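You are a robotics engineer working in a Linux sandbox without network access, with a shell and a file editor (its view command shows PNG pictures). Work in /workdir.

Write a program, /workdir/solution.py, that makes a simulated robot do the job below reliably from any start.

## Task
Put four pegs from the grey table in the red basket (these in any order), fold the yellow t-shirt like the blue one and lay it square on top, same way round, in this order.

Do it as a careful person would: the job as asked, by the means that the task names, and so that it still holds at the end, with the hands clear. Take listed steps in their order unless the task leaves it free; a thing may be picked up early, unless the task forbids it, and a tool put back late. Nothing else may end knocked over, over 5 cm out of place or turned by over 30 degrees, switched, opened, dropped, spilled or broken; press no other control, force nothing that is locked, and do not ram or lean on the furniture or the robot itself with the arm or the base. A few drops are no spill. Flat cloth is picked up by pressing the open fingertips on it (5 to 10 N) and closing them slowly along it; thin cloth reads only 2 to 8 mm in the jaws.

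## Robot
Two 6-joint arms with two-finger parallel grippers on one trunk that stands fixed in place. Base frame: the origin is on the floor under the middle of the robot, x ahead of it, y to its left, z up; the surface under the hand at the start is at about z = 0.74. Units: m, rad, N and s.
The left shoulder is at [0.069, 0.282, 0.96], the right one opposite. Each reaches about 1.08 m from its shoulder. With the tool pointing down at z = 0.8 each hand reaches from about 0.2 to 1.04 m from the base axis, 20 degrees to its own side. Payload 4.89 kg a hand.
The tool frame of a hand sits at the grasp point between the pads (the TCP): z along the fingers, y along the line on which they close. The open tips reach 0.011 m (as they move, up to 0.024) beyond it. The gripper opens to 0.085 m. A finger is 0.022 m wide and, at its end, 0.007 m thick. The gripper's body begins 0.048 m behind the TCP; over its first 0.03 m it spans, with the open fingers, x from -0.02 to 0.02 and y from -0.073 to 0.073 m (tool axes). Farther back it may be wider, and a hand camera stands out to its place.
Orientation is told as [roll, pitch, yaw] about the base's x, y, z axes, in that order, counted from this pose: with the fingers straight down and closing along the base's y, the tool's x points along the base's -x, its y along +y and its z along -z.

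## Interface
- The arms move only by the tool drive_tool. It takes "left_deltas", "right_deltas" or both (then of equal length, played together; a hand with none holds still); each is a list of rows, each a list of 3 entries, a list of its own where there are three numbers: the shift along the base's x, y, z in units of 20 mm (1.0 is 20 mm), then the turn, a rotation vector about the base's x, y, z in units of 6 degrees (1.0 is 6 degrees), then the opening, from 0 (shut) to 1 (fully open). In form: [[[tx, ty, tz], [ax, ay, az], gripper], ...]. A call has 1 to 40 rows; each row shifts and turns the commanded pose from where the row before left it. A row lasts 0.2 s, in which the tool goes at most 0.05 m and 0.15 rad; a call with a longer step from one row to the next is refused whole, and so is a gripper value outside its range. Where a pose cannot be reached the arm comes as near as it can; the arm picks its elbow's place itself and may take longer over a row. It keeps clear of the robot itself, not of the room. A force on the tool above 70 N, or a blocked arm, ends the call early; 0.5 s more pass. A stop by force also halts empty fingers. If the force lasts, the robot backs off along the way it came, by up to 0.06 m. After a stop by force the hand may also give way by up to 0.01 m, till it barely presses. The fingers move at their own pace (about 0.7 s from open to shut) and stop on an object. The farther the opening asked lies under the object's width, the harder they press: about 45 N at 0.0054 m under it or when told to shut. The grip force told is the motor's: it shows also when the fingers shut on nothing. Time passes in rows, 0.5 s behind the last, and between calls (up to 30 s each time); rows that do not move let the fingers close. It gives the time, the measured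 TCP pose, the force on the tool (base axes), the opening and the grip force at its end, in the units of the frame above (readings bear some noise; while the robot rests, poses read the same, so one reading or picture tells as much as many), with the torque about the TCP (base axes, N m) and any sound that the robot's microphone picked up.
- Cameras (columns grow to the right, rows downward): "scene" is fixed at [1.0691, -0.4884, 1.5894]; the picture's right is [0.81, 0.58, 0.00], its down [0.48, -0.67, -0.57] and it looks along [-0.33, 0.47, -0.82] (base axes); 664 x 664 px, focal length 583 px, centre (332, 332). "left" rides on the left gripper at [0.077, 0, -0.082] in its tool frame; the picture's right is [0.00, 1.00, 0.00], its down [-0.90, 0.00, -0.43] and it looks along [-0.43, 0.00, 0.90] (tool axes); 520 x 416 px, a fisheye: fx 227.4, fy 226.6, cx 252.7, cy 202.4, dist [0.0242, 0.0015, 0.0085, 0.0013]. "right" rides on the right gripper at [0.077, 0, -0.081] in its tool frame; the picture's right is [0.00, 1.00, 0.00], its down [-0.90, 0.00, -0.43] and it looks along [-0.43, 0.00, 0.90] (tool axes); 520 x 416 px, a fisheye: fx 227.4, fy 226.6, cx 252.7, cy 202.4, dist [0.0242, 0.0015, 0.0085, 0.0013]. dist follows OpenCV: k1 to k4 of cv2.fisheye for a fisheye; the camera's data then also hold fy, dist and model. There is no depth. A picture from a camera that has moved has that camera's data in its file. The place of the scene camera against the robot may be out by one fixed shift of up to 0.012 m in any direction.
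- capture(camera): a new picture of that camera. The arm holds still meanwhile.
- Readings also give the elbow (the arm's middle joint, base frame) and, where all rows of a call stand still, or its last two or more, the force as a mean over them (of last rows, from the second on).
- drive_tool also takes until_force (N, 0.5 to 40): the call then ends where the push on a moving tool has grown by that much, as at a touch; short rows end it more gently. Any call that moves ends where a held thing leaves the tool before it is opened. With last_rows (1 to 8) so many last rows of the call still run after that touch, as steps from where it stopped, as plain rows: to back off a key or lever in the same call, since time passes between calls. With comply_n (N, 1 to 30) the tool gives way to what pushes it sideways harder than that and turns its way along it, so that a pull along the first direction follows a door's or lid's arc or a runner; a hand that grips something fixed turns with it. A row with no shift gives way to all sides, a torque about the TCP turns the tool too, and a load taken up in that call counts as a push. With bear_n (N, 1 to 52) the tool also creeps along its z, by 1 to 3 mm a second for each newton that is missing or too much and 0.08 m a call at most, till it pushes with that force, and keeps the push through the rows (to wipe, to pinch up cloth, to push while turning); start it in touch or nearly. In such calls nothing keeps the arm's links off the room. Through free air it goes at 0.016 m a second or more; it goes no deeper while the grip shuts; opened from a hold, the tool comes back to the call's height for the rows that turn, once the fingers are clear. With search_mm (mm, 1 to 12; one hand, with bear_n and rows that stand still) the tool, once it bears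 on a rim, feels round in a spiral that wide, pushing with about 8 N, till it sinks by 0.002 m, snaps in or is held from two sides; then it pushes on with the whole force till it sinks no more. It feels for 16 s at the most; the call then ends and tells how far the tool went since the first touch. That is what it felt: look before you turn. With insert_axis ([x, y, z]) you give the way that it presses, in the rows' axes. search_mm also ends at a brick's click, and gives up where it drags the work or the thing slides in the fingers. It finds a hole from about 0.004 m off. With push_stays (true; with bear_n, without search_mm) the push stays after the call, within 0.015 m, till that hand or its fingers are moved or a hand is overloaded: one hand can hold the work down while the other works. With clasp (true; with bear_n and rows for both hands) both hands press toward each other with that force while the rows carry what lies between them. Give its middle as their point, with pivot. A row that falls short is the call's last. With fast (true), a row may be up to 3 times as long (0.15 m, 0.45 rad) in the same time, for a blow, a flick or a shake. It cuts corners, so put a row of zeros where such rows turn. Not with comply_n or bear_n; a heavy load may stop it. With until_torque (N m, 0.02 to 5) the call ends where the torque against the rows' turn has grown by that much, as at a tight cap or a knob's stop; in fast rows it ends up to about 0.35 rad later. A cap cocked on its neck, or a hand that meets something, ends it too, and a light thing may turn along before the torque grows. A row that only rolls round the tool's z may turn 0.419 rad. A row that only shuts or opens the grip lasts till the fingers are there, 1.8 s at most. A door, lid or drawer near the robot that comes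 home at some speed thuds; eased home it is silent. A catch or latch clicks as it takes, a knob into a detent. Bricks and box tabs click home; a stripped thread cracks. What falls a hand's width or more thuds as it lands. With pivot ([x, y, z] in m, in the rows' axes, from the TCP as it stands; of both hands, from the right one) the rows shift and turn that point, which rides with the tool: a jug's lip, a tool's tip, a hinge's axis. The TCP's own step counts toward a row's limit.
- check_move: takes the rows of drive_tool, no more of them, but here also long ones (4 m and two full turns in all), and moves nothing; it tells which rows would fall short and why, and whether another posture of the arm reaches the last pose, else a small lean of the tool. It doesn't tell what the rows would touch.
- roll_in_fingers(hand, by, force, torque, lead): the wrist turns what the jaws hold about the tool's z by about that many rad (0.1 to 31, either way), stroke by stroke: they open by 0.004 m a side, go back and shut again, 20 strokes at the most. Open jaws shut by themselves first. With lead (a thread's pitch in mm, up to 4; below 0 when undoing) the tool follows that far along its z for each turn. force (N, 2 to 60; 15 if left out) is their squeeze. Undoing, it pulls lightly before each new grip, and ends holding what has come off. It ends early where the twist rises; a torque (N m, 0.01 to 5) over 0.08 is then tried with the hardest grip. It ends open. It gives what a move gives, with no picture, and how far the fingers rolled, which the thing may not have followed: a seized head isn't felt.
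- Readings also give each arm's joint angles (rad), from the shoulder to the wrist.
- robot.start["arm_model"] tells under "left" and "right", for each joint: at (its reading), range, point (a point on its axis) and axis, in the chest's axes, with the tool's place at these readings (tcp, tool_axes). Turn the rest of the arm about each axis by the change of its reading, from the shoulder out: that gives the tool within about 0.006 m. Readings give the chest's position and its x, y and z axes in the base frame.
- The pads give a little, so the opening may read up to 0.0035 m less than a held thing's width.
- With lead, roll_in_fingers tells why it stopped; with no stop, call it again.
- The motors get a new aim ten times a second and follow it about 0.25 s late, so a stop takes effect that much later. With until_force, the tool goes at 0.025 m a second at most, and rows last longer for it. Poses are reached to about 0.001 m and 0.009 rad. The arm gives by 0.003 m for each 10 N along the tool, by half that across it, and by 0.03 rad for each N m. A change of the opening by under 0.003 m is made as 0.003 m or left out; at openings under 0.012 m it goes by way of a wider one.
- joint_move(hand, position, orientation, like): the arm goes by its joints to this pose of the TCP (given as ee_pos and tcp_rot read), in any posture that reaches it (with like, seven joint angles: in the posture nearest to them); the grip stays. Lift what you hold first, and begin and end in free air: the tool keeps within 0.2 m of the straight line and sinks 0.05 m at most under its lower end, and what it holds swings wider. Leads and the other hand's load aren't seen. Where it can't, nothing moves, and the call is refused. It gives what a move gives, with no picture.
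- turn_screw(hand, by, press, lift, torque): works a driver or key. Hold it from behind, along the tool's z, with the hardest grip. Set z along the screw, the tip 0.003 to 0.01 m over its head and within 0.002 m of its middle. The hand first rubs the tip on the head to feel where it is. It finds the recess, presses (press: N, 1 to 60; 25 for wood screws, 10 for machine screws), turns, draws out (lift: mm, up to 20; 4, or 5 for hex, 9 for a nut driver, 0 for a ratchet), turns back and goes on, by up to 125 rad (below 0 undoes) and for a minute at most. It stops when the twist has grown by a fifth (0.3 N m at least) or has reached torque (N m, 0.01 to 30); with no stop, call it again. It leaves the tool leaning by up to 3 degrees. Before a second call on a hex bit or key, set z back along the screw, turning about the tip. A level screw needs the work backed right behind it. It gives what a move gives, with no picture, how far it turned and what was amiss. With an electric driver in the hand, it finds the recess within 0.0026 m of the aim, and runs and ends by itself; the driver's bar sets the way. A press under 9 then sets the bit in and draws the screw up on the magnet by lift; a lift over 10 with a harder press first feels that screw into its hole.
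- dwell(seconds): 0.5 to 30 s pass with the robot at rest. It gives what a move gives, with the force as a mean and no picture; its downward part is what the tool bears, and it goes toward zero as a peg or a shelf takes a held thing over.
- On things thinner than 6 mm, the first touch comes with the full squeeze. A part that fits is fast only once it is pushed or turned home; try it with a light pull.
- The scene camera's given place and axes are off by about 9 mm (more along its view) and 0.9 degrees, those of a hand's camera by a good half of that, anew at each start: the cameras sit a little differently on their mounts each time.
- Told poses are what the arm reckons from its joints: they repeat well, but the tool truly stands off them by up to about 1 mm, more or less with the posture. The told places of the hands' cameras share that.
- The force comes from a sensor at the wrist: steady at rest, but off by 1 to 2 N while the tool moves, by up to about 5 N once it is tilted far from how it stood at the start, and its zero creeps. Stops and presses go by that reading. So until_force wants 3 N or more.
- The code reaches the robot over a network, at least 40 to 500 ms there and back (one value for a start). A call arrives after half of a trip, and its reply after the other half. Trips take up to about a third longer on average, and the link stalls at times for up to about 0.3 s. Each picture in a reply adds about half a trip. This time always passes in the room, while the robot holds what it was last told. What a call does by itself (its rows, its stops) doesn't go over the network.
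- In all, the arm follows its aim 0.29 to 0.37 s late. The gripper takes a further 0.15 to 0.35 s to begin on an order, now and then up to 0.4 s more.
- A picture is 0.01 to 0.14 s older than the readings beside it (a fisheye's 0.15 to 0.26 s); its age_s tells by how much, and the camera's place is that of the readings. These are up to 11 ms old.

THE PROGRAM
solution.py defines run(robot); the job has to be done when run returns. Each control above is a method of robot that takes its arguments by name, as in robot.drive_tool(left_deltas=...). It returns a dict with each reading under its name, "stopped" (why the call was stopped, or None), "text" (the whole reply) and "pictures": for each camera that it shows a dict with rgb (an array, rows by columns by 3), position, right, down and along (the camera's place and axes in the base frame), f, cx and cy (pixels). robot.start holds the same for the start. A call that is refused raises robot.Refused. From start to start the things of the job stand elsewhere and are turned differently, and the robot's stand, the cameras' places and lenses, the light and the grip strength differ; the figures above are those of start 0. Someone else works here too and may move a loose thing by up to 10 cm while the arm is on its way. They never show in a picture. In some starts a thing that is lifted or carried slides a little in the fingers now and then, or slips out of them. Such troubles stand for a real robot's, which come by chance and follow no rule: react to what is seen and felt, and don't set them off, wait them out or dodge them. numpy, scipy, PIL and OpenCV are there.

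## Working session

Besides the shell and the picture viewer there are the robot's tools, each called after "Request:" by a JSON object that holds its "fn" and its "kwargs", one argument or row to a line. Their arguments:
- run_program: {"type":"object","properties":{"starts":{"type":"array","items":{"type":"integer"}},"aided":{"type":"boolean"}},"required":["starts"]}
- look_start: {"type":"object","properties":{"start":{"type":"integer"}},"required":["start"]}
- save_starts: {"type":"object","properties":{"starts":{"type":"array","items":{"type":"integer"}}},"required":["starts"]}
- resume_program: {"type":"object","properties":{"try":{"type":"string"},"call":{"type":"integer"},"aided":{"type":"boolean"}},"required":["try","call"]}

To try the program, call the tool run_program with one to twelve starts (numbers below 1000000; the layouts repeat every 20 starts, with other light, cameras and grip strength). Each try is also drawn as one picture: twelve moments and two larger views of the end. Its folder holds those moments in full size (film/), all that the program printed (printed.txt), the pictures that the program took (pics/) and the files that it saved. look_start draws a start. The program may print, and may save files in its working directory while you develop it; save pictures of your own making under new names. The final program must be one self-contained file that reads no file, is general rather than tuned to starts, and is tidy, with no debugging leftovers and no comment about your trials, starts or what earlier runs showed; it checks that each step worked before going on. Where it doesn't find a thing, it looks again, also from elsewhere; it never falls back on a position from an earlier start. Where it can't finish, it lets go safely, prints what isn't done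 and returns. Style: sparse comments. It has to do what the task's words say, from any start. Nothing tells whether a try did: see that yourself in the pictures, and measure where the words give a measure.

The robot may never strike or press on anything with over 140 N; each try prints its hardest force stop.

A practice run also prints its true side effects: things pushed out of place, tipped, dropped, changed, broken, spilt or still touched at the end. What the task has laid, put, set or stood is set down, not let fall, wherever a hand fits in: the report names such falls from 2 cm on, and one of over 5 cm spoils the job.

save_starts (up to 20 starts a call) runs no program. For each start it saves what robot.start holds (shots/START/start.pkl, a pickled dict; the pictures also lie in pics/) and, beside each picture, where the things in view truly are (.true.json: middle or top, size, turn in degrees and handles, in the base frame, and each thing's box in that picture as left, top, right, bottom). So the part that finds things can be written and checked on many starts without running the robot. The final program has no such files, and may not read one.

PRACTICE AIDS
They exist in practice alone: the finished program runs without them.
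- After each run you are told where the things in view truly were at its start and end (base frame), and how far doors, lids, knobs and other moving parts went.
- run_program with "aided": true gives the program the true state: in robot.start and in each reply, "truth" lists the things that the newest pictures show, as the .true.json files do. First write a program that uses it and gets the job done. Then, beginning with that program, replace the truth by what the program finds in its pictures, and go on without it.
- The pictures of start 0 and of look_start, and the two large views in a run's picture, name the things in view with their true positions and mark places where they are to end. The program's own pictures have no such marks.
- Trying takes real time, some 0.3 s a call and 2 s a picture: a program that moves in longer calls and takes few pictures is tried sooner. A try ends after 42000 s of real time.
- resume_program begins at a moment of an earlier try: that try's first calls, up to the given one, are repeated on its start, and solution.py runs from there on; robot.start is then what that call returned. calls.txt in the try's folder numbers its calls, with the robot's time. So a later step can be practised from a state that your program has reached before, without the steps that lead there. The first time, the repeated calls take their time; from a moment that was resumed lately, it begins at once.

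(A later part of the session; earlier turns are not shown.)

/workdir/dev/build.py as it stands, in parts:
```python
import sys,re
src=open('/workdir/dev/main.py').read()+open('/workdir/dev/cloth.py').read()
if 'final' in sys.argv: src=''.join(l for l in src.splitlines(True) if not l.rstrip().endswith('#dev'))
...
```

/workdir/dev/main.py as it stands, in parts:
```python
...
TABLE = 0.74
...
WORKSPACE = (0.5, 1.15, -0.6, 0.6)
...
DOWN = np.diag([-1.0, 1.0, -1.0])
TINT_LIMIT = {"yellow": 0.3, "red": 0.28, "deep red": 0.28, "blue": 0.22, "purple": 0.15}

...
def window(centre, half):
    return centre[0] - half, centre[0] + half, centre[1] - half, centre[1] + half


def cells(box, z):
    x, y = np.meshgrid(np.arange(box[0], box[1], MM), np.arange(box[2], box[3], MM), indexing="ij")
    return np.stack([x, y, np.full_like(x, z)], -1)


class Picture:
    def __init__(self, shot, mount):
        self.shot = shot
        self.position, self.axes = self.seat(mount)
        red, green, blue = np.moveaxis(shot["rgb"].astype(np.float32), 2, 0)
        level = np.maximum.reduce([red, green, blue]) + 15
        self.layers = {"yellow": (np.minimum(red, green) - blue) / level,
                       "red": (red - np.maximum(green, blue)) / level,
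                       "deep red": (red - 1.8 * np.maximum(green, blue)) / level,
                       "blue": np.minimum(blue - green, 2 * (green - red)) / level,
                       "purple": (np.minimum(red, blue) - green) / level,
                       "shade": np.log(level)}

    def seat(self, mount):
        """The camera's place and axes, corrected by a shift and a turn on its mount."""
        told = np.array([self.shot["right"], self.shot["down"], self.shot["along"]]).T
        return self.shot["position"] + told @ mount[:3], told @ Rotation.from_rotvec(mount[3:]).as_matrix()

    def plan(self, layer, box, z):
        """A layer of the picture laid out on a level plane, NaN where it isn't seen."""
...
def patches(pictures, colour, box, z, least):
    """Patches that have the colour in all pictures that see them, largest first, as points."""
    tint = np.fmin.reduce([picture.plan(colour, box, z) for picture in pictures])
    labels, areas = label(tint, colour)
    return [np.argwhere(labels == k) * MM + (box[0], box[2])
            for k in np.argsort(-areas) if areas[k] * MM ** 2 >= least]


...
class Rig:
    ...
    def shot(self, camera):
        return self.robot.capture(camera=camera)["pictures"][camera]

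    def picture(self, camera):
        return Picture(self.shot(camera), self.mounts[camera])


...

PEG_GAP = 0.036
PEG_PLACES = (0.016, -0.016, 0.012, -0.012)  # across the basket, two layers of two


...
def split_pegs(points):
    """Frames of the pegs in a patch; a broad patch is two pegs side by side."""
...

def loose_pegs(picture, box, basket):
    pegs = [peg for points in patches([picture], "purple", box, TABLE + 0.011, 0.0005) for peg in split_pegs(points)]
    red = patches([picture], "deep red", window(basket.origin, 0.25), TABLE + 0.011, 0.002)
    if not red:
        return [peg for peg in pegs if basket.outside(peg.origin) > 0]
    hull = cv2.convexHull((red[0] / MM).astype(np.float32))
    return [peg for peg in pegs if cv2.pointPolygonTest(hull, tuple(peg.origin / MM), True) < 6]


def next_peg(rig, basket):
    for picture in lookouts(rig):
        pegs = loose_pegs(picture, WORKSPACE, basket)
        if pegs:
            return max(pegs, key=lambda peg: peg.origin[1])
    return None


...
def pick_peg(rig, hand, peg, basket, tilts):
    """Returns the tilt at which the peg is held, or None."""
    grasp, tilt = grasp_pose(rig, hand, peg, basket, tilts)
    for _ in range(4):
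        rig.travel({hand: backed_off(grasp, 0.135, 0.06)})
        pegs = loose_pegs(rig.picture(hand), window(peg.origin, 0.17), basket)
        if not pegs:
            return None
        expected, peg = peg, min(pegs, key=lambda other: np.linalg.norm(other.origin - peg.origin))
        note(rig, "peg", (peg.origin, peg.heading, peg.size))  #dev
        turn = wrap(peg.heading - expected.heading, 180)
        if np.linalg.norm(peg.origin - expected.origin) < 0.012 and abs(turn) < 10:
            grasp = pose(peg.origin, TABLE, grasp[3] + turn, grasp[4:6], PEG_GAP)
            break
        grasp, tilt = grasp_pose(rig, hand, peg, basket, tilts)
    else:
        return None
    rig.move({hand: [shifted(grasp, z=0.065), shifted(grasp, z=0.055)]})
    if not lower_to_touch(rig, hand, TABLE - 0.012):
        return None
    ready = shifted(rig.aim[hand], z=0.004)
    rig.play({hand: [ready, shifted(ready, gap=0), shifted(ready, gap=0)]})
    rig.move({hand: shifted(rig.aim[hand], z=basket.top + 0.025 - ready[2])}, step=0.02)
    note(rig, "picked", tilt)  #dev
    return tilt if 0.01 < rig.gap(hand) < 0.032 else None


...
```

View /workdir/pics/b.png

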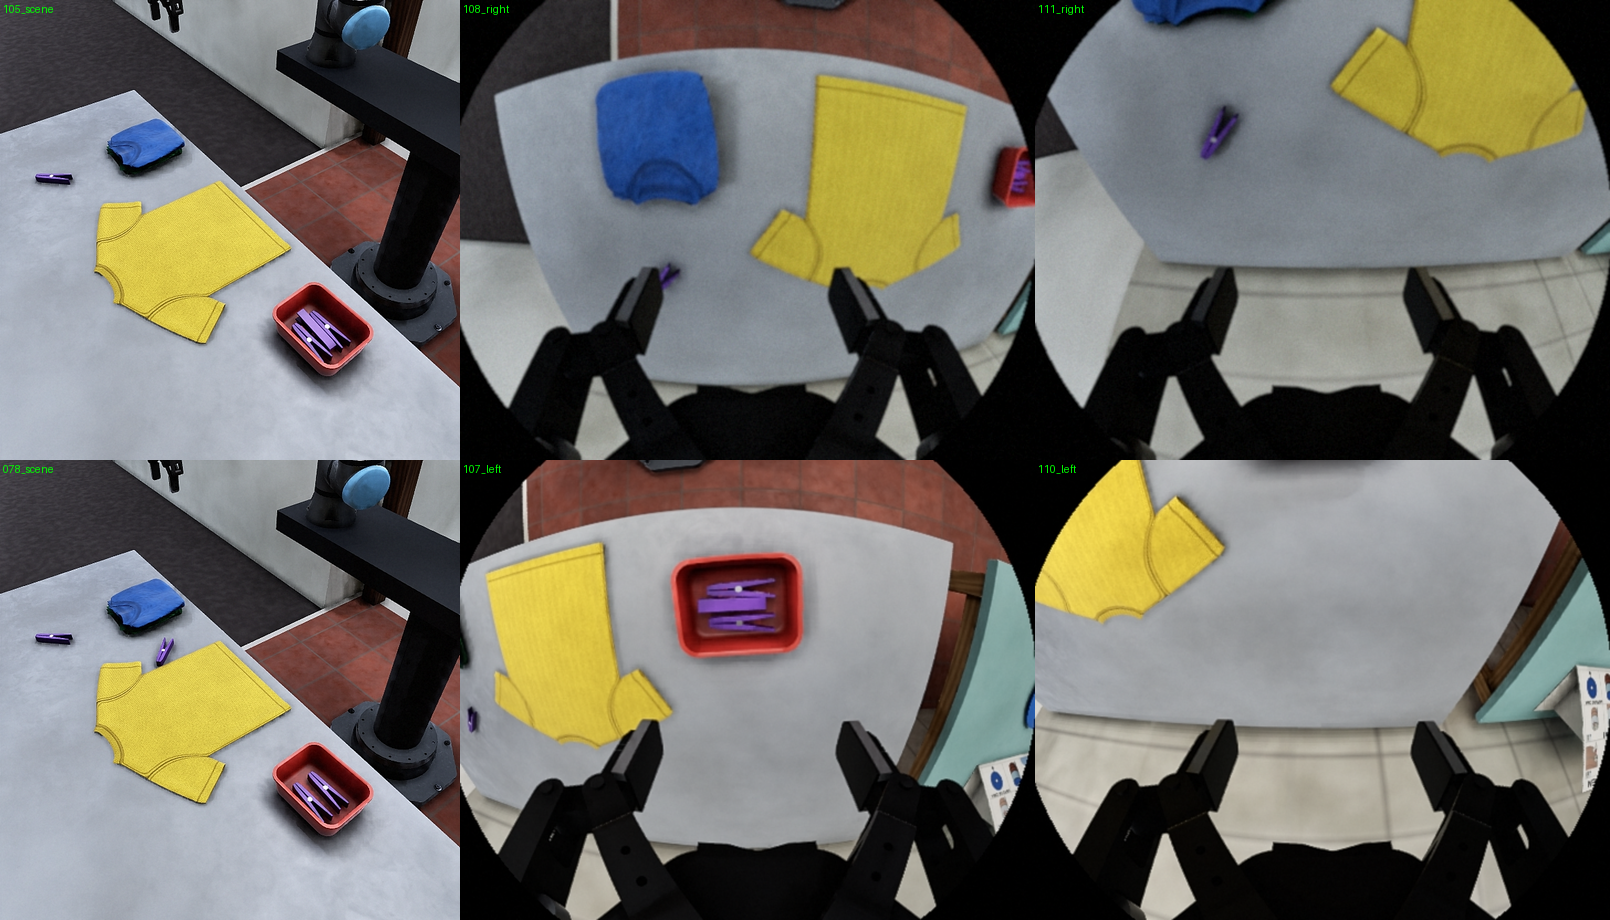

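View /workdir/pics/a.png

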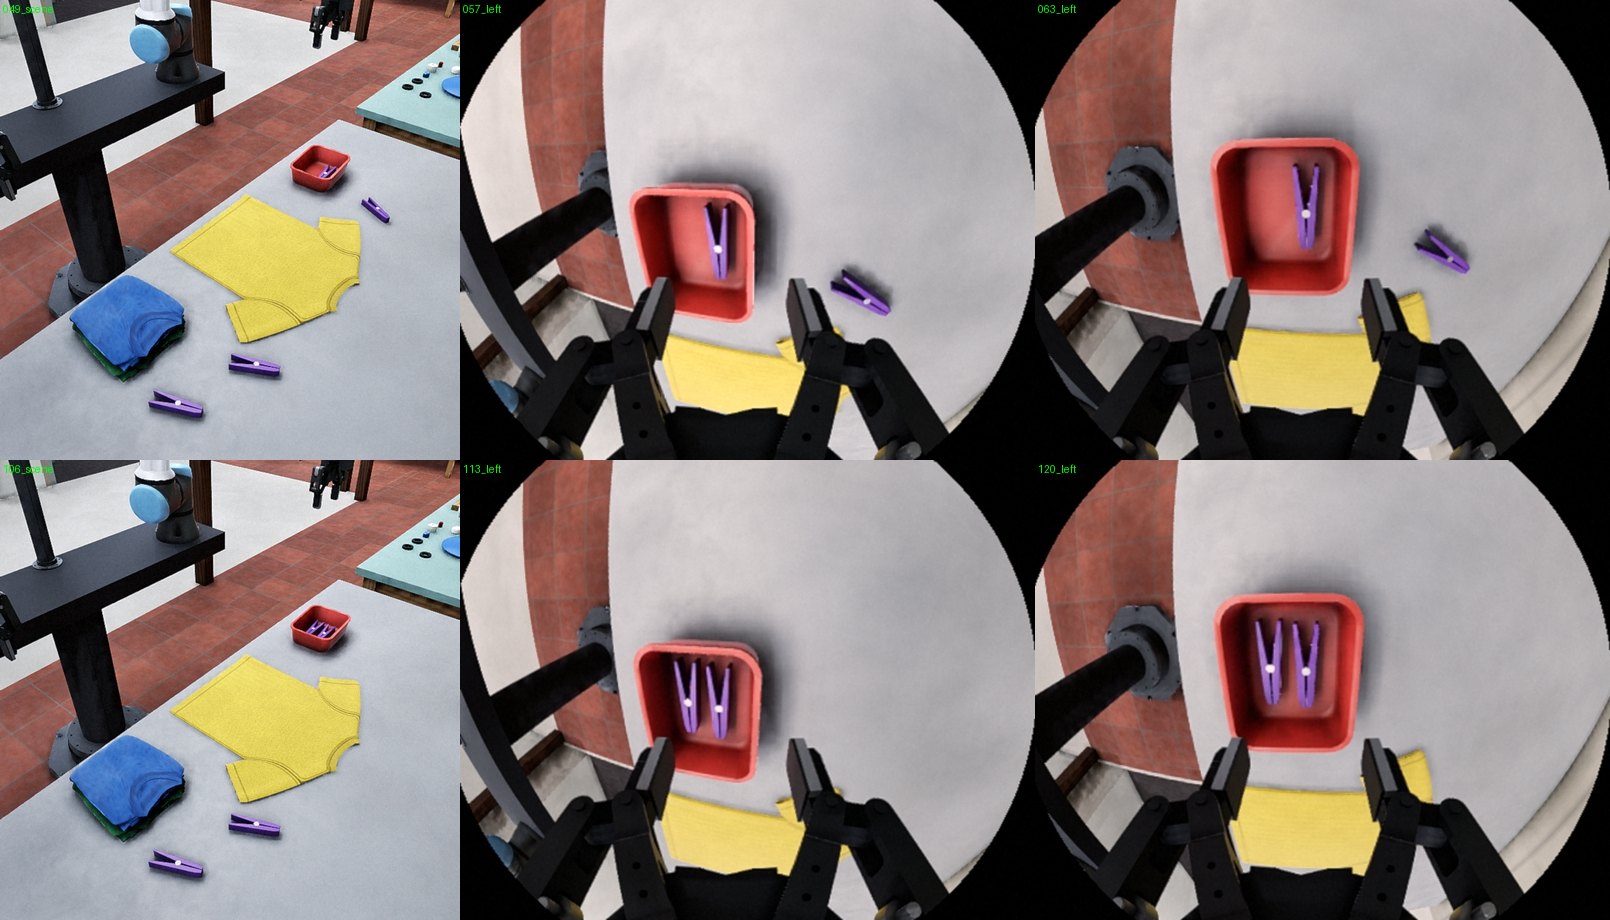

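```bash
cd /workdir && cat > dev/pegtest.py <<'E'
import sys,glob,json,os,re
exec(open('/workdir/dev/main.py').read())
def note(*a,**k): pass
def load(f):
    p=json.load(open(f[:-4]+'.json')); p['rgb']=cv2.imread(f)[...,::-1].copy(); return p
for f in ['27/pics/105_scene','27/pics/111_right','27/pics/108_right','20/pics/049_scene','20/pics/057_left']:
    P=Picture(load(f'runs/007_start{f}.png'),np.zeros(6))
    print(f,[(np.round(p.mean(0),3),len(p)) for p in patches([P],'purple',WORKSPACE,TABLE+.011,0.00005)])
    print('   red',[(np.round(p.min(0),3),np.round(p.max(0),3),len(p)) for p in patches([P],'deep red',window((.725,.27),.25),TABLE+.011,0.0005)])
E
python3 dev/pegtest.py
```

```text
27/pics/105_scene [(array([ 0.968, -0.381]), 485), (array([0.706, 0.276]), 438), (array([0.754, 0.242]), 314), (array([0.734, 0.312]), 153), (array([0.754, 0.304]), 139), (array([0.712, 0.299]), 99), (array([0.751, 0.253]), 85), (array([ 0.999, -0.409]), 80), (array([0.728, 0.222]), 75), (array([0.745, 0.272]), 73), (array([0.724, 0.289]), 57), (array([ 0.995, -0.419]), 52)]
   red [(array([0.655, 0.187]), array([0.775, 0.329]), 7813)]
27/pics/111_right [(array([ 0.944, -0.402]), 365), (array([ 0.971, -0.426]), 349)]
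   red []
27/pics/108_right []
   red [(array([0.715, 0.2  ]), array([0.783, 0.258]), 1622)]
20/pics/049_scene [(array([0.923, 0.243]), 2057), (array([0.752, 0.317]), 1700), (array([ 0.957, -0.273]), 1046), (array([ 0.904, -0.408]), 373), (array([ 0.92 , -0.278]), 72)]
   red [(array([0.653, 0.279]), array([0.766, 0.422]), 12016), (array([0.674, 0.222]), array([0.791, 0.292]), 5158)]
20/pics/057_left [(array([0.733, 0.279]), 1043)]
   red [(array([0.634, 0.235]), array([0.685, 0.31 ]), 3236)]
```

```bash
cd /workdir && cat > dev/pegtest.py <<'E'
import sys,glob,json,os,re
exec(open('/workdir/dev/main.py').read())
def note(*a,**k): pass
def load(f):
    p=json.load(open(f[:-4]+'.json')); p['rgb']=cv2.imread(f)[...,::-1].copy(); return p
ims=[]
for f,c in [('27/pics/105_scene',(.97,-.39)),('27/pics/111_right',(.955,-.41)),('20/pics/049_scene',(.9,-.41)),('20/pics/057_left',(.73,.28)),('27/pics/107_left',(.725,.27)),('27/pics/105_scene',(.725,.27))]:
    P=Picture(load(f'runs/007_start{f}.png'),np.zeros(6)); rgb=P.shot['rgb'].astype(np.float32)
    r,g,b=np.moveaxis(rgb,2,0); lv=rgb.max(2)+15
    P.layers.update(r=r,g=g,b=b,n1=np.minimum(b-g,2*(r-g))/lv,n2=np.minimum(b-g,3*(r-g))/lv)
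    r,g,b=np.moveaxis(cv2.GaussianBlur(rgb,(0,0),1),2,0); P.layers.update(n3=np.minimum(b-g,3*(r-g))/(np.maximum(r,b)+15))
    box=window(c,.075); pl=lambda k:np.nan_to_num(P.plan(k,box,.751))[:150,:150]
    row=[np.dstack([pl(k) for k in 'rgb'])]
    for k,l in(('purple',.15),('n1',.2),('n2',.2),('n3',.2)):
        t=pl(k); row.append(np.dstack([np.clip(t*500,0,255),np.clip(t*500,0,255)*(t>l),np.clip(t*500,0,255)*(t>l)]))
    ims.append(np.vstack(row))
cv2.imwrite('pics/a.png',cv2.resize(np.hstack(ims).astype(np.uint8),None,fx=1.4,fy=1.4)[...,::-1])
E
python3 dev/pegtest.py
```

```text
(no output)
```

View /workdir/pics/a.png

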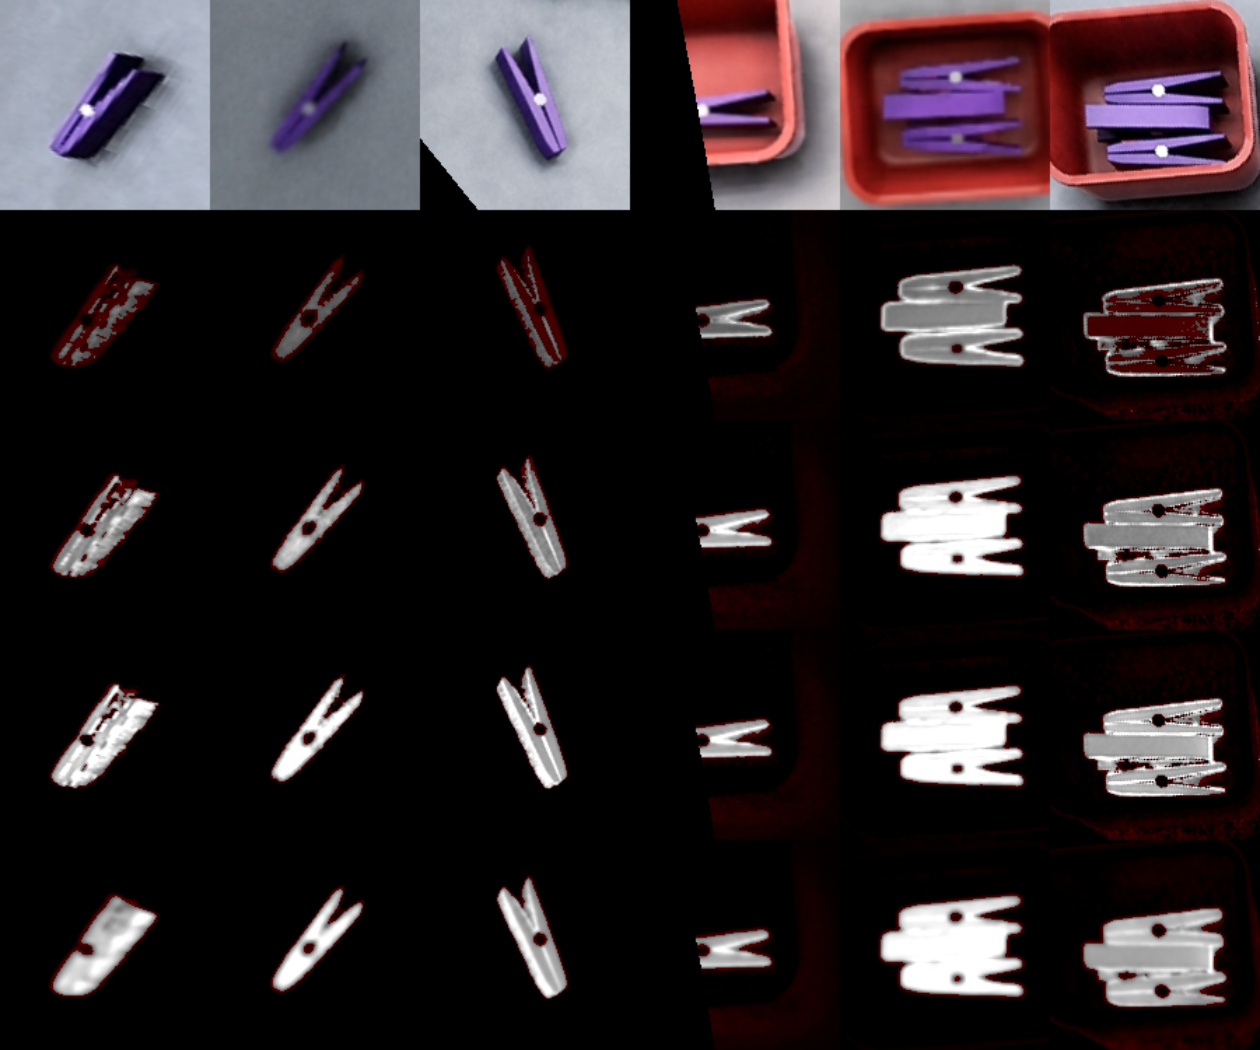

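Request:
{"fn": "save_starts", "kwargs": {
  "starts": [100,101,102,103,104,105,106,107,108,109,110,111,112,113,114,115,116,117,118,119]
}}

```text
shots/100: start.pkl, pics/000_scene.true.json, pics/000_right.true.json, pics/000_left.true.json
shots/101: start.pkl, pics/000_scene.true.json, pics/000_right.true.json, pics/000_left.true.json
shots/102: start.pkl, pics/000_scene.true.json, pics/000_right.true.json, pics/000_left.true.json
shots/103: start.pkl, pics/000_scene.true.json, pics/000_right.true.json, pics/000_left.true.json
shots/104: start.pkl, pics/000_scene.true.json, pics/000_right.true.json, pics/000_left.true.json
shots/105: start.pkl, pics/000_scene.true.json, pics/000_right.true.json, pics/000_left.true.json
shots/106: start.pkl, pics/000_scene.true.json, pics/000_right.true.json, pics/000_left.true.json
shots/107: start.pkl, pics/000_scene.true.json, pics/000_right.true.json, pics/000_left.true.json
shots/108: start.pkl, pics/000_scene.true.json, pics/000_right.true.json, pics/000_left.true.json
shots/109: start.pkl, pics/000_scene.true.json, pics/000_right.true.json, pics/000_left.true.json
shots/110: start.pkl, pics/000_scene.true.json, pics/000_right.true.json, pics/000_left.true.json
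shots/111: start.pkl, pics/000_scene.true.json, pics/000_right.true.json, pics/000_left.true.json
shots/112: start.pkl, pics/000_scene.true.json, pics/000_right.true.json, pics/000_left.true.json
shots/113: start.pkl, pics/000_scene.true.json, pics/000_right.true.json, pics/000_left.true.json
shots/114: start.pkl, pics/000_scene.true.json, pics/000_right.true.json, pics/000_left.true.json
shots/115: start.pkl, pics/000_scene.true.json, pics/000_right.true.json, pics/000_left.true.json
shots/116: start.pkl, pics/000_scene.true.json, pics/000_right.true.json, pics/000_left.true.json
shots/117: start.pkl, pics/000_scene.true.json, pics/000_right.true.json, pics/000_left.true.json
shots/118: start.pkl, pics/000_scene.true.json, pics/000_right.true.json, pics/000_left.true.json
shots/119: start.pkl, pics/000_scene.true.json, pics/000_right.true.json, pics/000_left.true.json
```

Request:
{"fn": "save_starts", "kwargs": {
  "starts": [120,121,122,123,124,125,126,127,128,129,130,131,132,133,134,135,136,137,138,139]
}}

```text
shots/120: start.pkl, pics/000_scene.true.json, pics/000_right.true.json, pics/000_left.true.json
shots/121: start.pkl, pics/000_scene.true.json, pics/000_right.true.json, pics/000_left.true.json
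shots/122: start.pkl, pics/000_scene.true.json, pics/000_right.true.json, pics/000_left.true.json
shots/123: start.pkl, pics/000_scene.true.json, pics/000_right.true.json, pics/000_left.true.json
shots/124: start.pkl, pics/000_scene.true.json, pics/000_right.true.json, pics/000_left.true.json
shots/125: start.pkl, pics/000_scene.true.json, pics/000_right.true.json, pics/000_left.true.json
shots/126: start.pkl, pics/000_scene.true.json, pics/000_right.true.json, pics/000_left.true.json
shots/127: start.pkl, pics/000_scene.true.json, pics/000_right.true.json, pics/000_left.true.json
shots/128: start.pkl, pics/000_scene.true.json, pics/000_right.true.json, pics/000_left.true.json
shots/129: start.pkl, pics/000_scene.true.json, pics/000_right.true.json, pics/000_left.true.json
shots/130: start.pkl, pics/000_scene.true.json, pics/000_right.true.json, pics/000_left.true.json
shots/131: start.pkl, pics/000_scene.true.json, pics/000_right.true.json, pics/000_left.true.json
shots/132: start.pkl, pics/000_scene.true.json, pics/000_right.true.json, pics/000_left.true.json
shots/133: start.pkl, pics/000_scene.true.json, pics/000_right.true.json, pics/000_left.true.json
shots/134: start.pkl, pics/000_scene.true.json, pics/000_right.true.json, pics/000_left.true.json
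shots/135: start.pkl, pics/000_scene.true.json, pics/000_right.true.json, pics/000_left.true.json
shots/136: start.pkl, pics/000_scene.true.json, pics/000_right.true.json, pics/000_left.true.json
shots/137: start.pkl, pics/000_scene.true.json, pics/000_right.true.json, pics/000_left.true.json
shots/138: start.pkl, pics/000_scene.true.json, pics/000_right.true.json, pics/000_left.true.json
shots/139: start.pkl, pics/000_scene.true.json, pics/000_right.true.json, pics/000_left.true.json
```

```bash
cd /workdir && PER=2 python3 dev/multi.py 007 21,22,24,27,38,29 300 "-2:t:0.79,0.59,0.86,-0.51,-0.24" "-1:130,60,400,280"
```

```text
(no output)
```

View /workdir/pics/a.png

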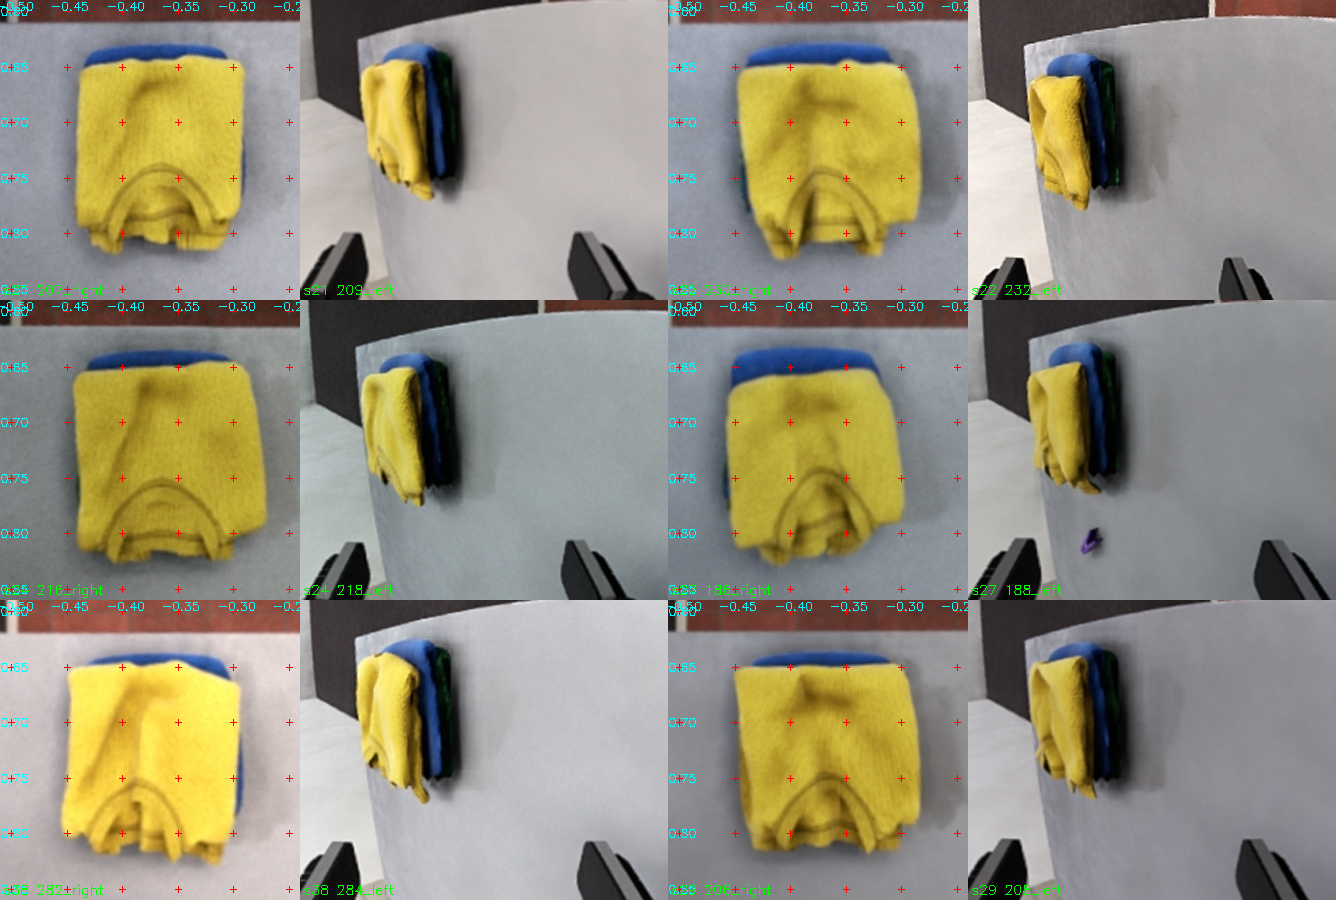

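```bash
cd /workdir && ls runs/007_start21 runs/007_start21/film; cat runs/007_start21/printed.txt | head -20; ls runs/007_start21/pics/*.png | tail -12; PER=2 python3 dev/multi.py 007 21,22,24,27,38,29 300 "-7:t:0.755,0.59,0.86,-0.19,0.08" "-6:c:0.72,-0.05,0.75,0.15" 
```

```text
runs/007_start21:
calls.txt
film
film.png
log.txt
pics
printed.txt
solution.py

runs/007_start21/film:
00_0s.png
01_20s.png
02_34s.png
03_64s.png
04_81s.png
05_101s.png
06_121s.png
07_147s.png
08_182s.png
09_231s.png
10_272s.png
11_324s.png
runs/007_start21/pics/147_left.png
runs/007_start21/pics/148_right.png
runs/007_start21/pics/168_left.png
runs/007_start21/pics/169_right.png
runs/007_start21/pics/188_left.png
runs/007_start21/pics/189_right.png
runs/007_start21/pics/191_scene.png
runs/007_start21/pics/193_right.png
runs/007_start21/pics/195_right.png
runs/007_start21/pics/204_scene.png
runs/007_start21/pics/207_right.png
runs/007_start21/pics/209_left.png
```

View /workdir/pics/a.png

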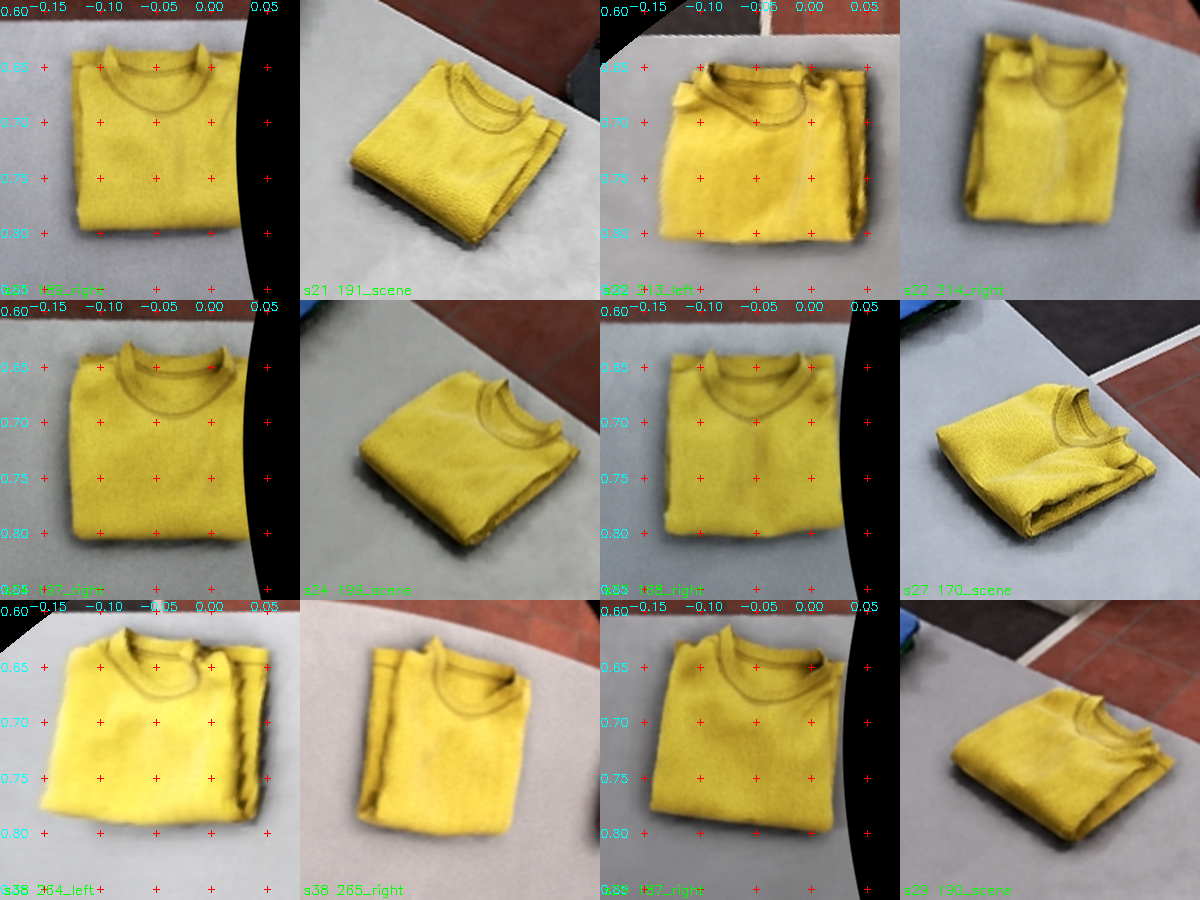

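```bash
cd /workdir && ls dev; grep -n -i "spin\|rotate\|swivel" dev/*.py | head -20; cat shots/100/pics/000_scene.true.json | python3 -c "
import json,sys
for t in json.load(sys.stdin)['things']: print({k:v for k,v in t.items() if k!='box'})" | cut -c1-420
```

```text
build.py
cam.py
cl.py
cloth.py
col.py
dev.py
e1.py
e2.py
e3.py
lib.py
main.py
mock.py
mock3.py
mont.py
multi.py
pegtest.py
sim.py
stat.py
tv.py
variants.py
dev/cloth.py:180:def spine(points, heading):
dev/cloth.py:191:    strip = spine(points, heading)
{'name': 'peg', 'centre': [0.907, 0.222, 0.748], 'size': [0.084, 0.011, 0.016], 'yaw': -26.0, 'tilt': 0, 'foot_top_z': [0.74, 0.756]}
{'name': 'basket', 'top': [0.725, 0.27, 0.744], 'size': [0.124, 0.094], 'yaw': -86.0}
{'name': 'peg', 'centre': [0.895, -0.428, 0.748], 'size': [0.084, 0.011, 0.016], 'yaw': 24.0, 'tilt': 0, 'foot_top_z': [0.74, 0.756]}
{'name': 'peg', 'centre': [0.946, -0.297, 0.748], 'size': [0.084, 0.011, 0.016], 'yaw': 27.0, 'tilt': 0, 'foot_top_z': [0.74, 0.756]}
{'name': 'peg', 'centre': [0.842, 0.296, 0.748], 'size': [0.084, 0.011, 0.016], 'yaw': 11.0, 'tilt': 0, 'foot_top_z': [0.74, 0.756]}
{'name': 'yellow t-shirt', 'centre': [0.814, -0.05, 0.742], 'corners': [[0.901, 0.159, 0.743], [0.632, 0.084, 0.745], [0.631, -0.185, 0.742], [0.901, -0.259, 0.743]], 'top_z': 0.748, 'own_corners': [[0.631, -0.185, 0.742], [0.632, 0.084, 0.745], [0.901, 0.159, 0.743], [0.901, -0.259, 0.743]], 'lies_open': 1.0, 'neck': [0.974, -0.05, 0.742]}
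{'name': 'red basket', 'centre': [0.725, 0.27, 0.765], 'size': [0.14, 0.11, 0.05], 'yaw': -86.0, 'tilt': 0, 'foot_top_z': [0.74, 0.79]}
{'name': 'folded blue t-shirt', 'centre': [0.718, -0.367, 0.77], 'size': [0.163, 0.178, 0.02], 'yaw': -89.0, 'tilt': 0, 'foot_top_z': [0.76, 0.78]}
{'name': 'folded green t-shirt', 'centre': [0.727, -0.375, 0.75], 'size': [0.163, 0.178, 0.02], 'yaw': -91.0, 'tilt': 0, 'foot_top_z': [0.738, 0.762]}
{'name': 'peg jaw', 'centre': [0.843, 0.308, 0.748], 'moves': 'turns', 'axis': [0.0, 0.0, 1.0], 'pivot': [0.844, 0.302, 0.748], 'now': -0.0, 'shut_open': [0.0, 17.0]}
{'name': 'peg jaw', 'centre': [0.915, 0.231, 0.748], 'moves': 'turns', 'axis': [0.0, 0.0, 1.0], 'pivot': [0.912, 0.226, 0.748], 'now': -0.0, 'shut_open': [0.0, 17.0]}
{'name': 'peg jaw', 'centre': [0.893, -0.416, 0.748], 'moves': 'turns', 'axis': [0.0, 0.0, 1.0], 'pivot': [0.895, -0.421, 0.748], 'now': -0.0, 'shut_open': [0.0, 17.0]}
{'name': 'peg jaw', 'centre': [0.943, -0.285, 0.748], 'moves': 'turns', 'axis': [0.0, 0.0, 1.0], 'pivot': [0.946, -0.29, 0.748], 'now': -0.0, 'shut_open': [0.0, 17.0]}
```

```bash
cd /workdir && python3 - <<'E'
import re
s=open('dev/main.py').read()
s=s.replace('''TINT_LIMIT = {"yellow": 0.3, "red": 0.28, "deep red": 0.28, "blue": 0.22, "purple": 0.15}''','''TINT_LIMIT = {"yellow": 0.3, "red": 0.28, "deep red": 0.28, "blue": 0.22, "purple": 0.2}''')
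s=s.replace('''class Picture:
    def __init__(self, shot, mount):
        self.shot = shot
        self.position, self.axes = self.seat(mount)
        red, green, blue = np.moveaxis(shot["rgb"].astype(np.float32), 2, 0)
''','''def white_balanced(rgb):
    rgb = rgb.astype(np.float32)
    brightest = rgb.max(2)
    greys = rgb[(rgb.min(2) > 0.72 * brightest) & (brightest > 70) & (brightest < 250)]
    if len(greys) < 1000:
        return rgb
    return rgb / np.median(greys / greys.mean(1, keepdims=True), axis=0)


class Picture:
    def __init__(self, shot, mount):
        self.shot = shot
        self.position, self.axes = self.seat(mount)
        red, green, blue = np.moveaxis(white_balanced(shot["rgb"]), 2, 0)
''')
s=s.replace('''"purple": (np.minimum(red, blue) - green) / level,''','''"purple": np.minimum(blue - green, 3 * (red - green)) / level,''')
old=s[s.index('def loose_pegs'):s.index('def next_peg')]
s=s.replace(old,'''def red_around(picture, points):
    """The share of red in what surrounds a patch, other pegs left out."""
    box = window(points.mean(0), 0.08)
    red, purple = (picture.plan(colour, box, PEG_MIDDLE) for colour in ("red", "purple"))
    distance = cKDTree(points).query(cells(box, 0)[..., :2], distance_upper_bound=0.01)[0]
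    ring = red[(distance < 0.01) & ~ndimage.binary_dilation(~(purple < 0.1), iterations=3)]
    return np.mean(ring > 0.15) if len(ring) else 1.0


def loose_pegs(picture, box):
    return [peg for points in patches([picture], "purple", box, PEG_MIDDLE, 0.0004)
            if red_around(picture, points) < 0.6 for peg in split_pegs(points)]


''')
s=s.replace('PEG_GAP = 0.036\n','PEG_GAP = 0.036\nPEG_MIDDLE = TABLE + 0.011\n')
s=s.replace('def next_peg(rig, basket):','def next_peg(rig):').replace('loose_pegs(picture, WORKSPACE, basket)','loose_pegs(picture, WORKSPACE)').replace('window(peg.origin, 0.17), basket)','window(peg.origin, 0.17))').replace('next_peg(rig, basket)','next_peg(rig)')
open('dev/main.py','w').write(s)
E
cat > dev/pegtest.py <<'E'
import sys,glob,json,os,re,pickle
from multiprocessing import Pool
exec(open('/workdir/dev/main.py').read())
def note(*a,**k): pass
def load(f):
    p=json.load(open(f[:-4]+'.json')); p['rgb']=cv2.imread(f)[...,::-1].copy(); return p
def truth(n):
    th=[t for c in('scene','left','right') for t in json.load(open(f'/workdir/shots/{n%20}/pics/000_{c}.true.json'))['things'] if t['name']=='peg']
    return np.unique(np.array([t['centre'][:2] for t in th]),axis=0)
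def one(f):
    n=int(re.search(r'(?:shots/|start)(\d+)',f)[1]); T=truth(n); P=Picture(load(f),np.zeros(6)); out=[]; found=np.zeros(len(T),bool)
    for p in patches([P],'purple',WORKSPACE,PEG_MIDDLE,0.00015):
        c=p.mean(0); d=np.linalg.norm(T-c,axis=1); kind='loose' if d.min()<.045 else 'basket' if np.linalg.norm(c-(.725,.27))<.09 else 'other'
        if kind=='loose' and len(p)>400: found[d.argmin()]=True
        out.append((kind,len(p),red_around(P,p),f,tuple(np.round(c,3)),len(split_pegs(p)),np.nanmedian(P.plan('purple',WORKSPACE,PEG_MIDDLE)[tuple(np.round((p-(.5,-.6))*1000).astype(int).T)])))
    if 'shots' in f and 'scene' in f and not found.all(): out.append(('missed',0,0,f,T[~found].tolist(),0,0))
    return out
fs=glob.glob('shots/*/pics/*.png')+glob.glob('runs/00[67]*/pics/0*.png')+glob.glob('runs/00[67]*/pics/1[012]*.png')
R=sum(Pool(os.cpu_count()).map(one,fs),[]); print(len(fs))
for k in('loose','basket'):
    a=np.array([r[1:3]+r[6:] for r in R if r[0]==k]); print(k,len(a),'area',np.percentile(a[:,0],[0,2,10,50,90,100]),'red',np.percentile(a[a[:,0]>400,1],[0,1,50,99,100]).round(2),'tint',np.percentile(a[:,2],[0,1,10,50]).round(2))
for r in R:
    if r[0]=='missed' or r[1]>400 and (r[0]=='other' or (r[0]=='loose')!=(r[2]<.6) or (r[0]=='loose' and r[5]>1)): print(r[0],r[1],round(r[2],2),r[3][5:],np.array(r[4]).tolist(),r[5])
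E
nproc; time python3 dev/pegtest.py | head -50
```

```text
2
652
loose 1087 area [ 152.    214.44 1059.6  1908.   2956.6  6131.  ] red [0.   0.   0.   0.33 0.68] tint [0.23 0.29 0.37 0.46]
basket 223 area [ 298.    339.24  482.8  1509.   4655.4  6796.  ] red [0.99 0.99 1.   1.   1.  ] tint [0.24 0.27 0.31 0.46]
loose 5834 0.0 /3/pics/000_scene.png [0.882, 0.251] 2
missed 0 0 /3/pics/000_scene.png [[0.878, 0.222]] 0
loose 3603 0.0 /106/pics/000_scene.png [0.964, -0.428] 2
loose 3580 0.0 /8/pics/000_scene.png [0.968, -0.38] 2
other 3389 0.0 /8/pics/000_scene.png [0.95, -0.431] 2
missed 0 0 /8/pics/000_scene.png [[0.96, -0.334]] 0
loose 3525 0.16 /5/pics/000_right.png [0.742, 0.15] 2
other 934 0.0 /5/pics/000_right.png [0.858, 0.274] 1
loose 3689 0.15 /113/pics/000_right.png [0.774, 0.156] 2
loose 3936 0.19 /9/pics/000_scene.png [0.768, 0.198] 2
loose 3471 0.0 /9/pics/000_scene.png [0.921, 0.241] 2
loose 3473 0.0 /2/pics/000_scene.png [0.743, 0.169] 2
loose 3376 0.0 /2/pics/000_scene.png [0.97, 0.273] 2
loose 3449 0.0 /112/pics/000_scene.png [0.935, -0.404] 2
other 2675 0.0 /14/pics/000_scene.png [0.949, -0.366] 1
other 2579 0.02 /14/pics/000_scene.png [0.93, -0.236] 1
other 2216 0.07 /14/pics/000_scene.png [0.805, 0.141] 1
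missed 0 0 /14/pics/000_scene.png [[0.773, 0.103], [0.899, -0.287], [0.916, -0.424]] 0
missed 0 0 /126/pics/000_scene.png [[0.853, 0.311], [0.896, 0.221], [0.947, -0.31], [0.98, -0.413]] 0
loose 3487 0.0 /119/pics/000_right.png [0.753, 0.15] 2
missed 0 0 /100/pics/000_scene.png [[0.842, 0.296], [0.895, -0.428], [0.907, 0.222], [0.946, -0.297]] 0
loose 3276 0.0 /125/pics/000_left.png [0.752, -0.239] 2
loose 3641 0.0 /105/pics/000_left.png [0.756, -0.255] 2
missed 0 0 /117/pics/000_scene.png [[0.848, 0.225], [0.894, 0.304], [0.923, -0.439], [0.952, -0.327]] 0
loose 3537 0.0 /139/pics/000_scene.png [0.884, 0.304] 2
loose 5969 0.0 /136/pics/000_scene.png [0.865, 0.25] 2
missed 0 0 /136/pics/000_scene.png [[0.845, 0.283]] 0
loose 1179 0.66 /136/pics/000_right.png [0.825, 0.287] 1
loose 5163 0.0 /103/pics/000_scene.png [0.86, 0.261] 2
loose 3269 0.0 /103/pics/000_scene.png [0.909, -0.299] 2
missed 0 0 /103/pics/000_scene.png [[0.878, 0.222]] 0
loose 478 0.63 /0/pics/000_left.png [0.815, 0.296] 1
loose 3453 0.0 /121/pics/000_scene.png [0.901, -0.441] 2
loose 6102 0.0 /116/pics/000_scene.png [0.851, 0.275] 2
missed 0 0 /116/pics/000_scene.png [[0.873, 0.229]] 0
loose 410 0.68 /116/pics/000_left.png [0.822, 0.284] 1
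missed 0 0 /18/pics/000_scene.png [[0.878, 0.229]] 0
loose 3581 0.0 /124/pics/000_scene.png [0.962, -0.362] 2
loose 3446 0.0 /124/pics/000_scene.png [0.953, -0.44] 2
loose 3548 0.0 /16/pics/000_scene.png [0.909, -0.448] 2
loose 3495 0.0 /114/pics/000_scene.png [0.929, -0.423] 2
loose 3174 0.02 /114/pics/000_scene.png [0.909, -0.283] 2
missed 0 0 /101/pics/000_scene.png [[0.903, -0.424], [0.919, 0.324], [0.944, 0.188], [0.973, -0.307]] 0
other 426 0.03 007_start27/pics/017_left.png [0.777, -0.173] 1
other 1358 0.0 007_start27/pics/019_left.png [0.93, -0.378] 1
loose 3208 0.0 007_start25/pics/008_left.png [0.891, -0.394] 2
loose 3510 0.16 007_start25/pics/000_right.png [0.752, 0.174] 2
real	1m5.530s
user	1m55.712s
sys	0m12.603s
```

```bash
cd /workdir && python3 - <<'E'
import cv2,numpy as np,json
ims=[cv2.resize(cv2.imread(f'shots/{n}/pics/000_scene.png'),(440,440),interpolation=cv2.INTER_AREA) for n in(100,101,117,126,14,136)]
for n in (100,101,117,126,14,136,0,1): print(n,{k:v for k,v in json.load(open(f'shots/{n}/pics/000_scene.json')).items() if k in('position','along','f')})
cv2.imwrite('pics/a.png',np.vstack([np.hstack(ims[:3]),np.hstack(ims[3:])]))
E
```

```text
100 {'position': [1.4501, 0.1074, 1.8851], 'along': [-0.5545, -0.1255, -0.8227], 'f': 853.8}
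101 {'position': [1.3566, -0.4848, 1.4872], 'along': [-0.636, 0.4278, -0.6423], 'f': 631.9}
117 {'position': [1.4827, -0.612, 1.7211], 'along': [-0.5838, 0.4201, -0.6947], 'f': 866.3}
126 {'position': [1.3824, 0.4228, 1.8807], 'along': [-0.4729, -0.3339, -0.8154], 'f': 796.3}
14 {'position': [1.2338, 0.7288, 1.721], 'along': [-0.4214, -0.563, -0.7109], 'f': 858.9}
136 {'position': [1.1225, -0.5806, 1.4886], 'along': [-0.4453, 0.5136, -0.7334], 'f': 605.6}
0 {'position': [1.0691, -0.4884, 1.5894], 'along': [-0.334, 0.4668, -0.8189], 'f': 582.6}
1 {'position': [1.3148, 0.4265, 1.4126], 'along': [-0.5855, -0.4528, -0.6724], 'f': 560.4}
```

View /workdir/pics/a.png

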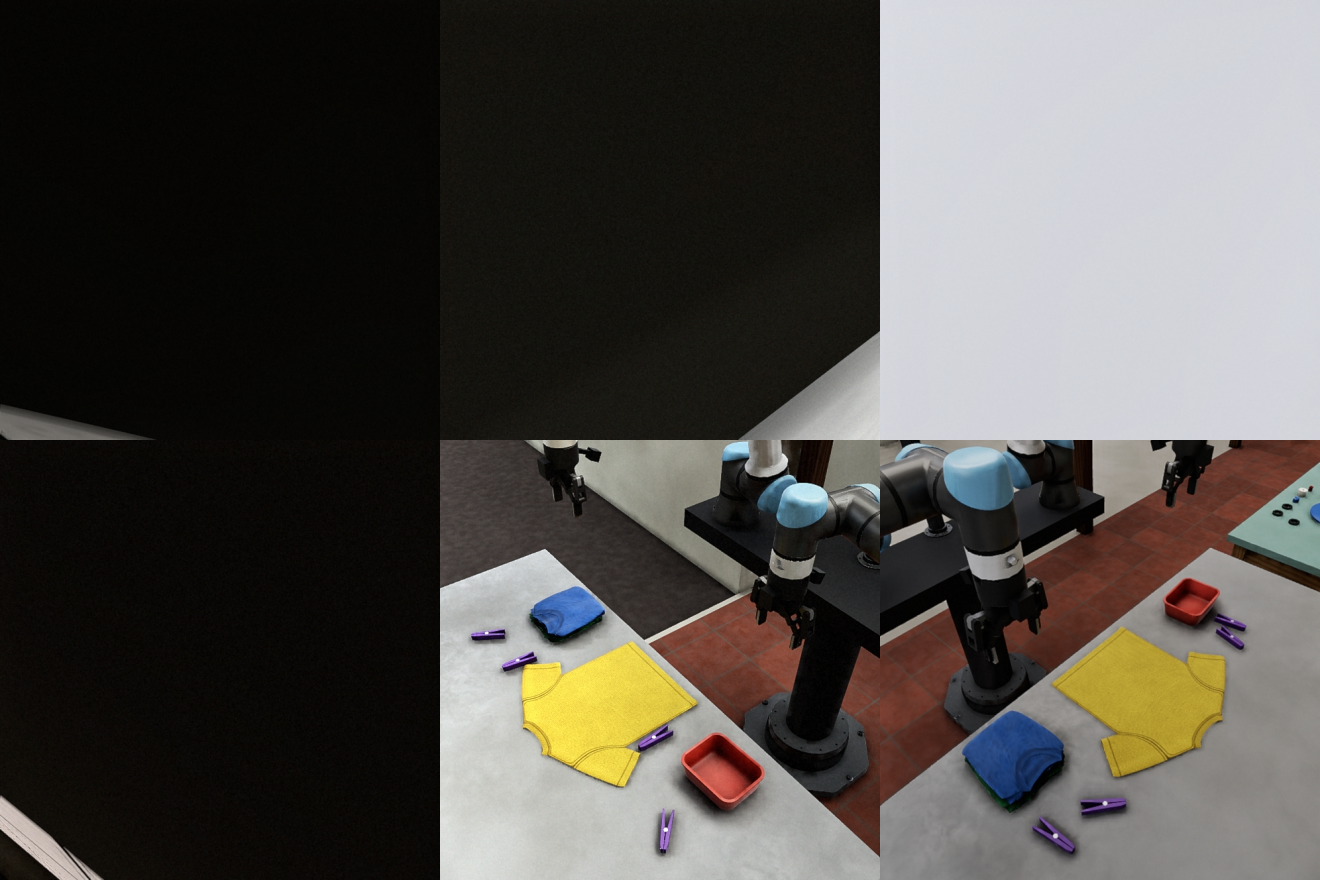

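```bash
cd /workdir && cat > dev/pegtest2.py <<'E'
exec(open('/workdir/dev/pegtest.py').read().split('def one')[0])
rows=[]
for d in sorted(glob.glob('runs/00[67]*')):
    n=int(d.split('start')[1]); T=truth(n); m=re.search(r"'left': \((\[.*?\])\), 'right': \((\[.*?\])\)",open(d+'/log.txt').read()); M=dict(left=np.array(eval(m[1])),right=np.array(eval(m[2])))
    for f in sorted(glob.glob(d+'/pics/*t.png')):
        j=json.load(open(f[:-4]+'.json')); c=np.array(j['position']); a=np.array(j['along'])
        if not .93<c[2]<1.02: continue
        h=c-.077*0  
        look=c+a*(.75-c[2])/a[2]
        if np.linalg.norm(T-look[:2],axis=1).min()>.07 or int(os.path.basename(f)[:3])<22 or int(os.path.basename(f)[:3])>150: continue
        P=Picture(load(f),M[f[:-4].split('_')[-1]]); t=T[np.linalg.norm(T-look[:2],axis=1).argmin()]
        for p in patches([P],'purple',window(t,.17),PEG_MIDDLE,.0004):
            if np.linalg.norm(p.mean(0)-t)<.02:
                s=split_pegs(p); rows.append([len(p),*s[0].size*1000,len(s),np.linalg.norm(s[0].origin-t)*1000,red_around(P,p)])
print(len(rows)); np.set_printoptions(precision=2,suppress=True); print(np.percentile(rows,[0,5,50,95,100],axis=0))
E
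python3 dev/pegtest2.py
```

```text
Traceback (most recent call last):
  File "/workdir/dev/pegtest2.py", line 4, in <module>
    n=int(d.split('start')[1]); T=truth(n); m=re.search(r"'left': \((\[.*?\])\), 'right': \((\[.*?\])\)",open(d+'/log.txt').read()); M=dict(left=np.array(eval(m[1])),right=np.array(eval(m[2])))
                                                                                                                                                               ~^^^
TypeError: 'NoneType' object is not subscriptable
```

```bash
cd /workdir && sed -i "s#runs/00\[67\]\*')#runs/007*')#" dev/pegtest2.py && python3 dev/pegtest2.py
```

```text
48
[[1402.     77.07   21.85    1.      4.93    0.  ]
 [1445.9    82.2    22.19    1.      5.13    0.  ]
 [1538.5    83.56   22.9     1.      6.28    0.  ]
 [1676.15   87.24   23.68    1.      7.65    0.05]
 [2319.     88.82   29.44    1.     17.96    0.12]]
```

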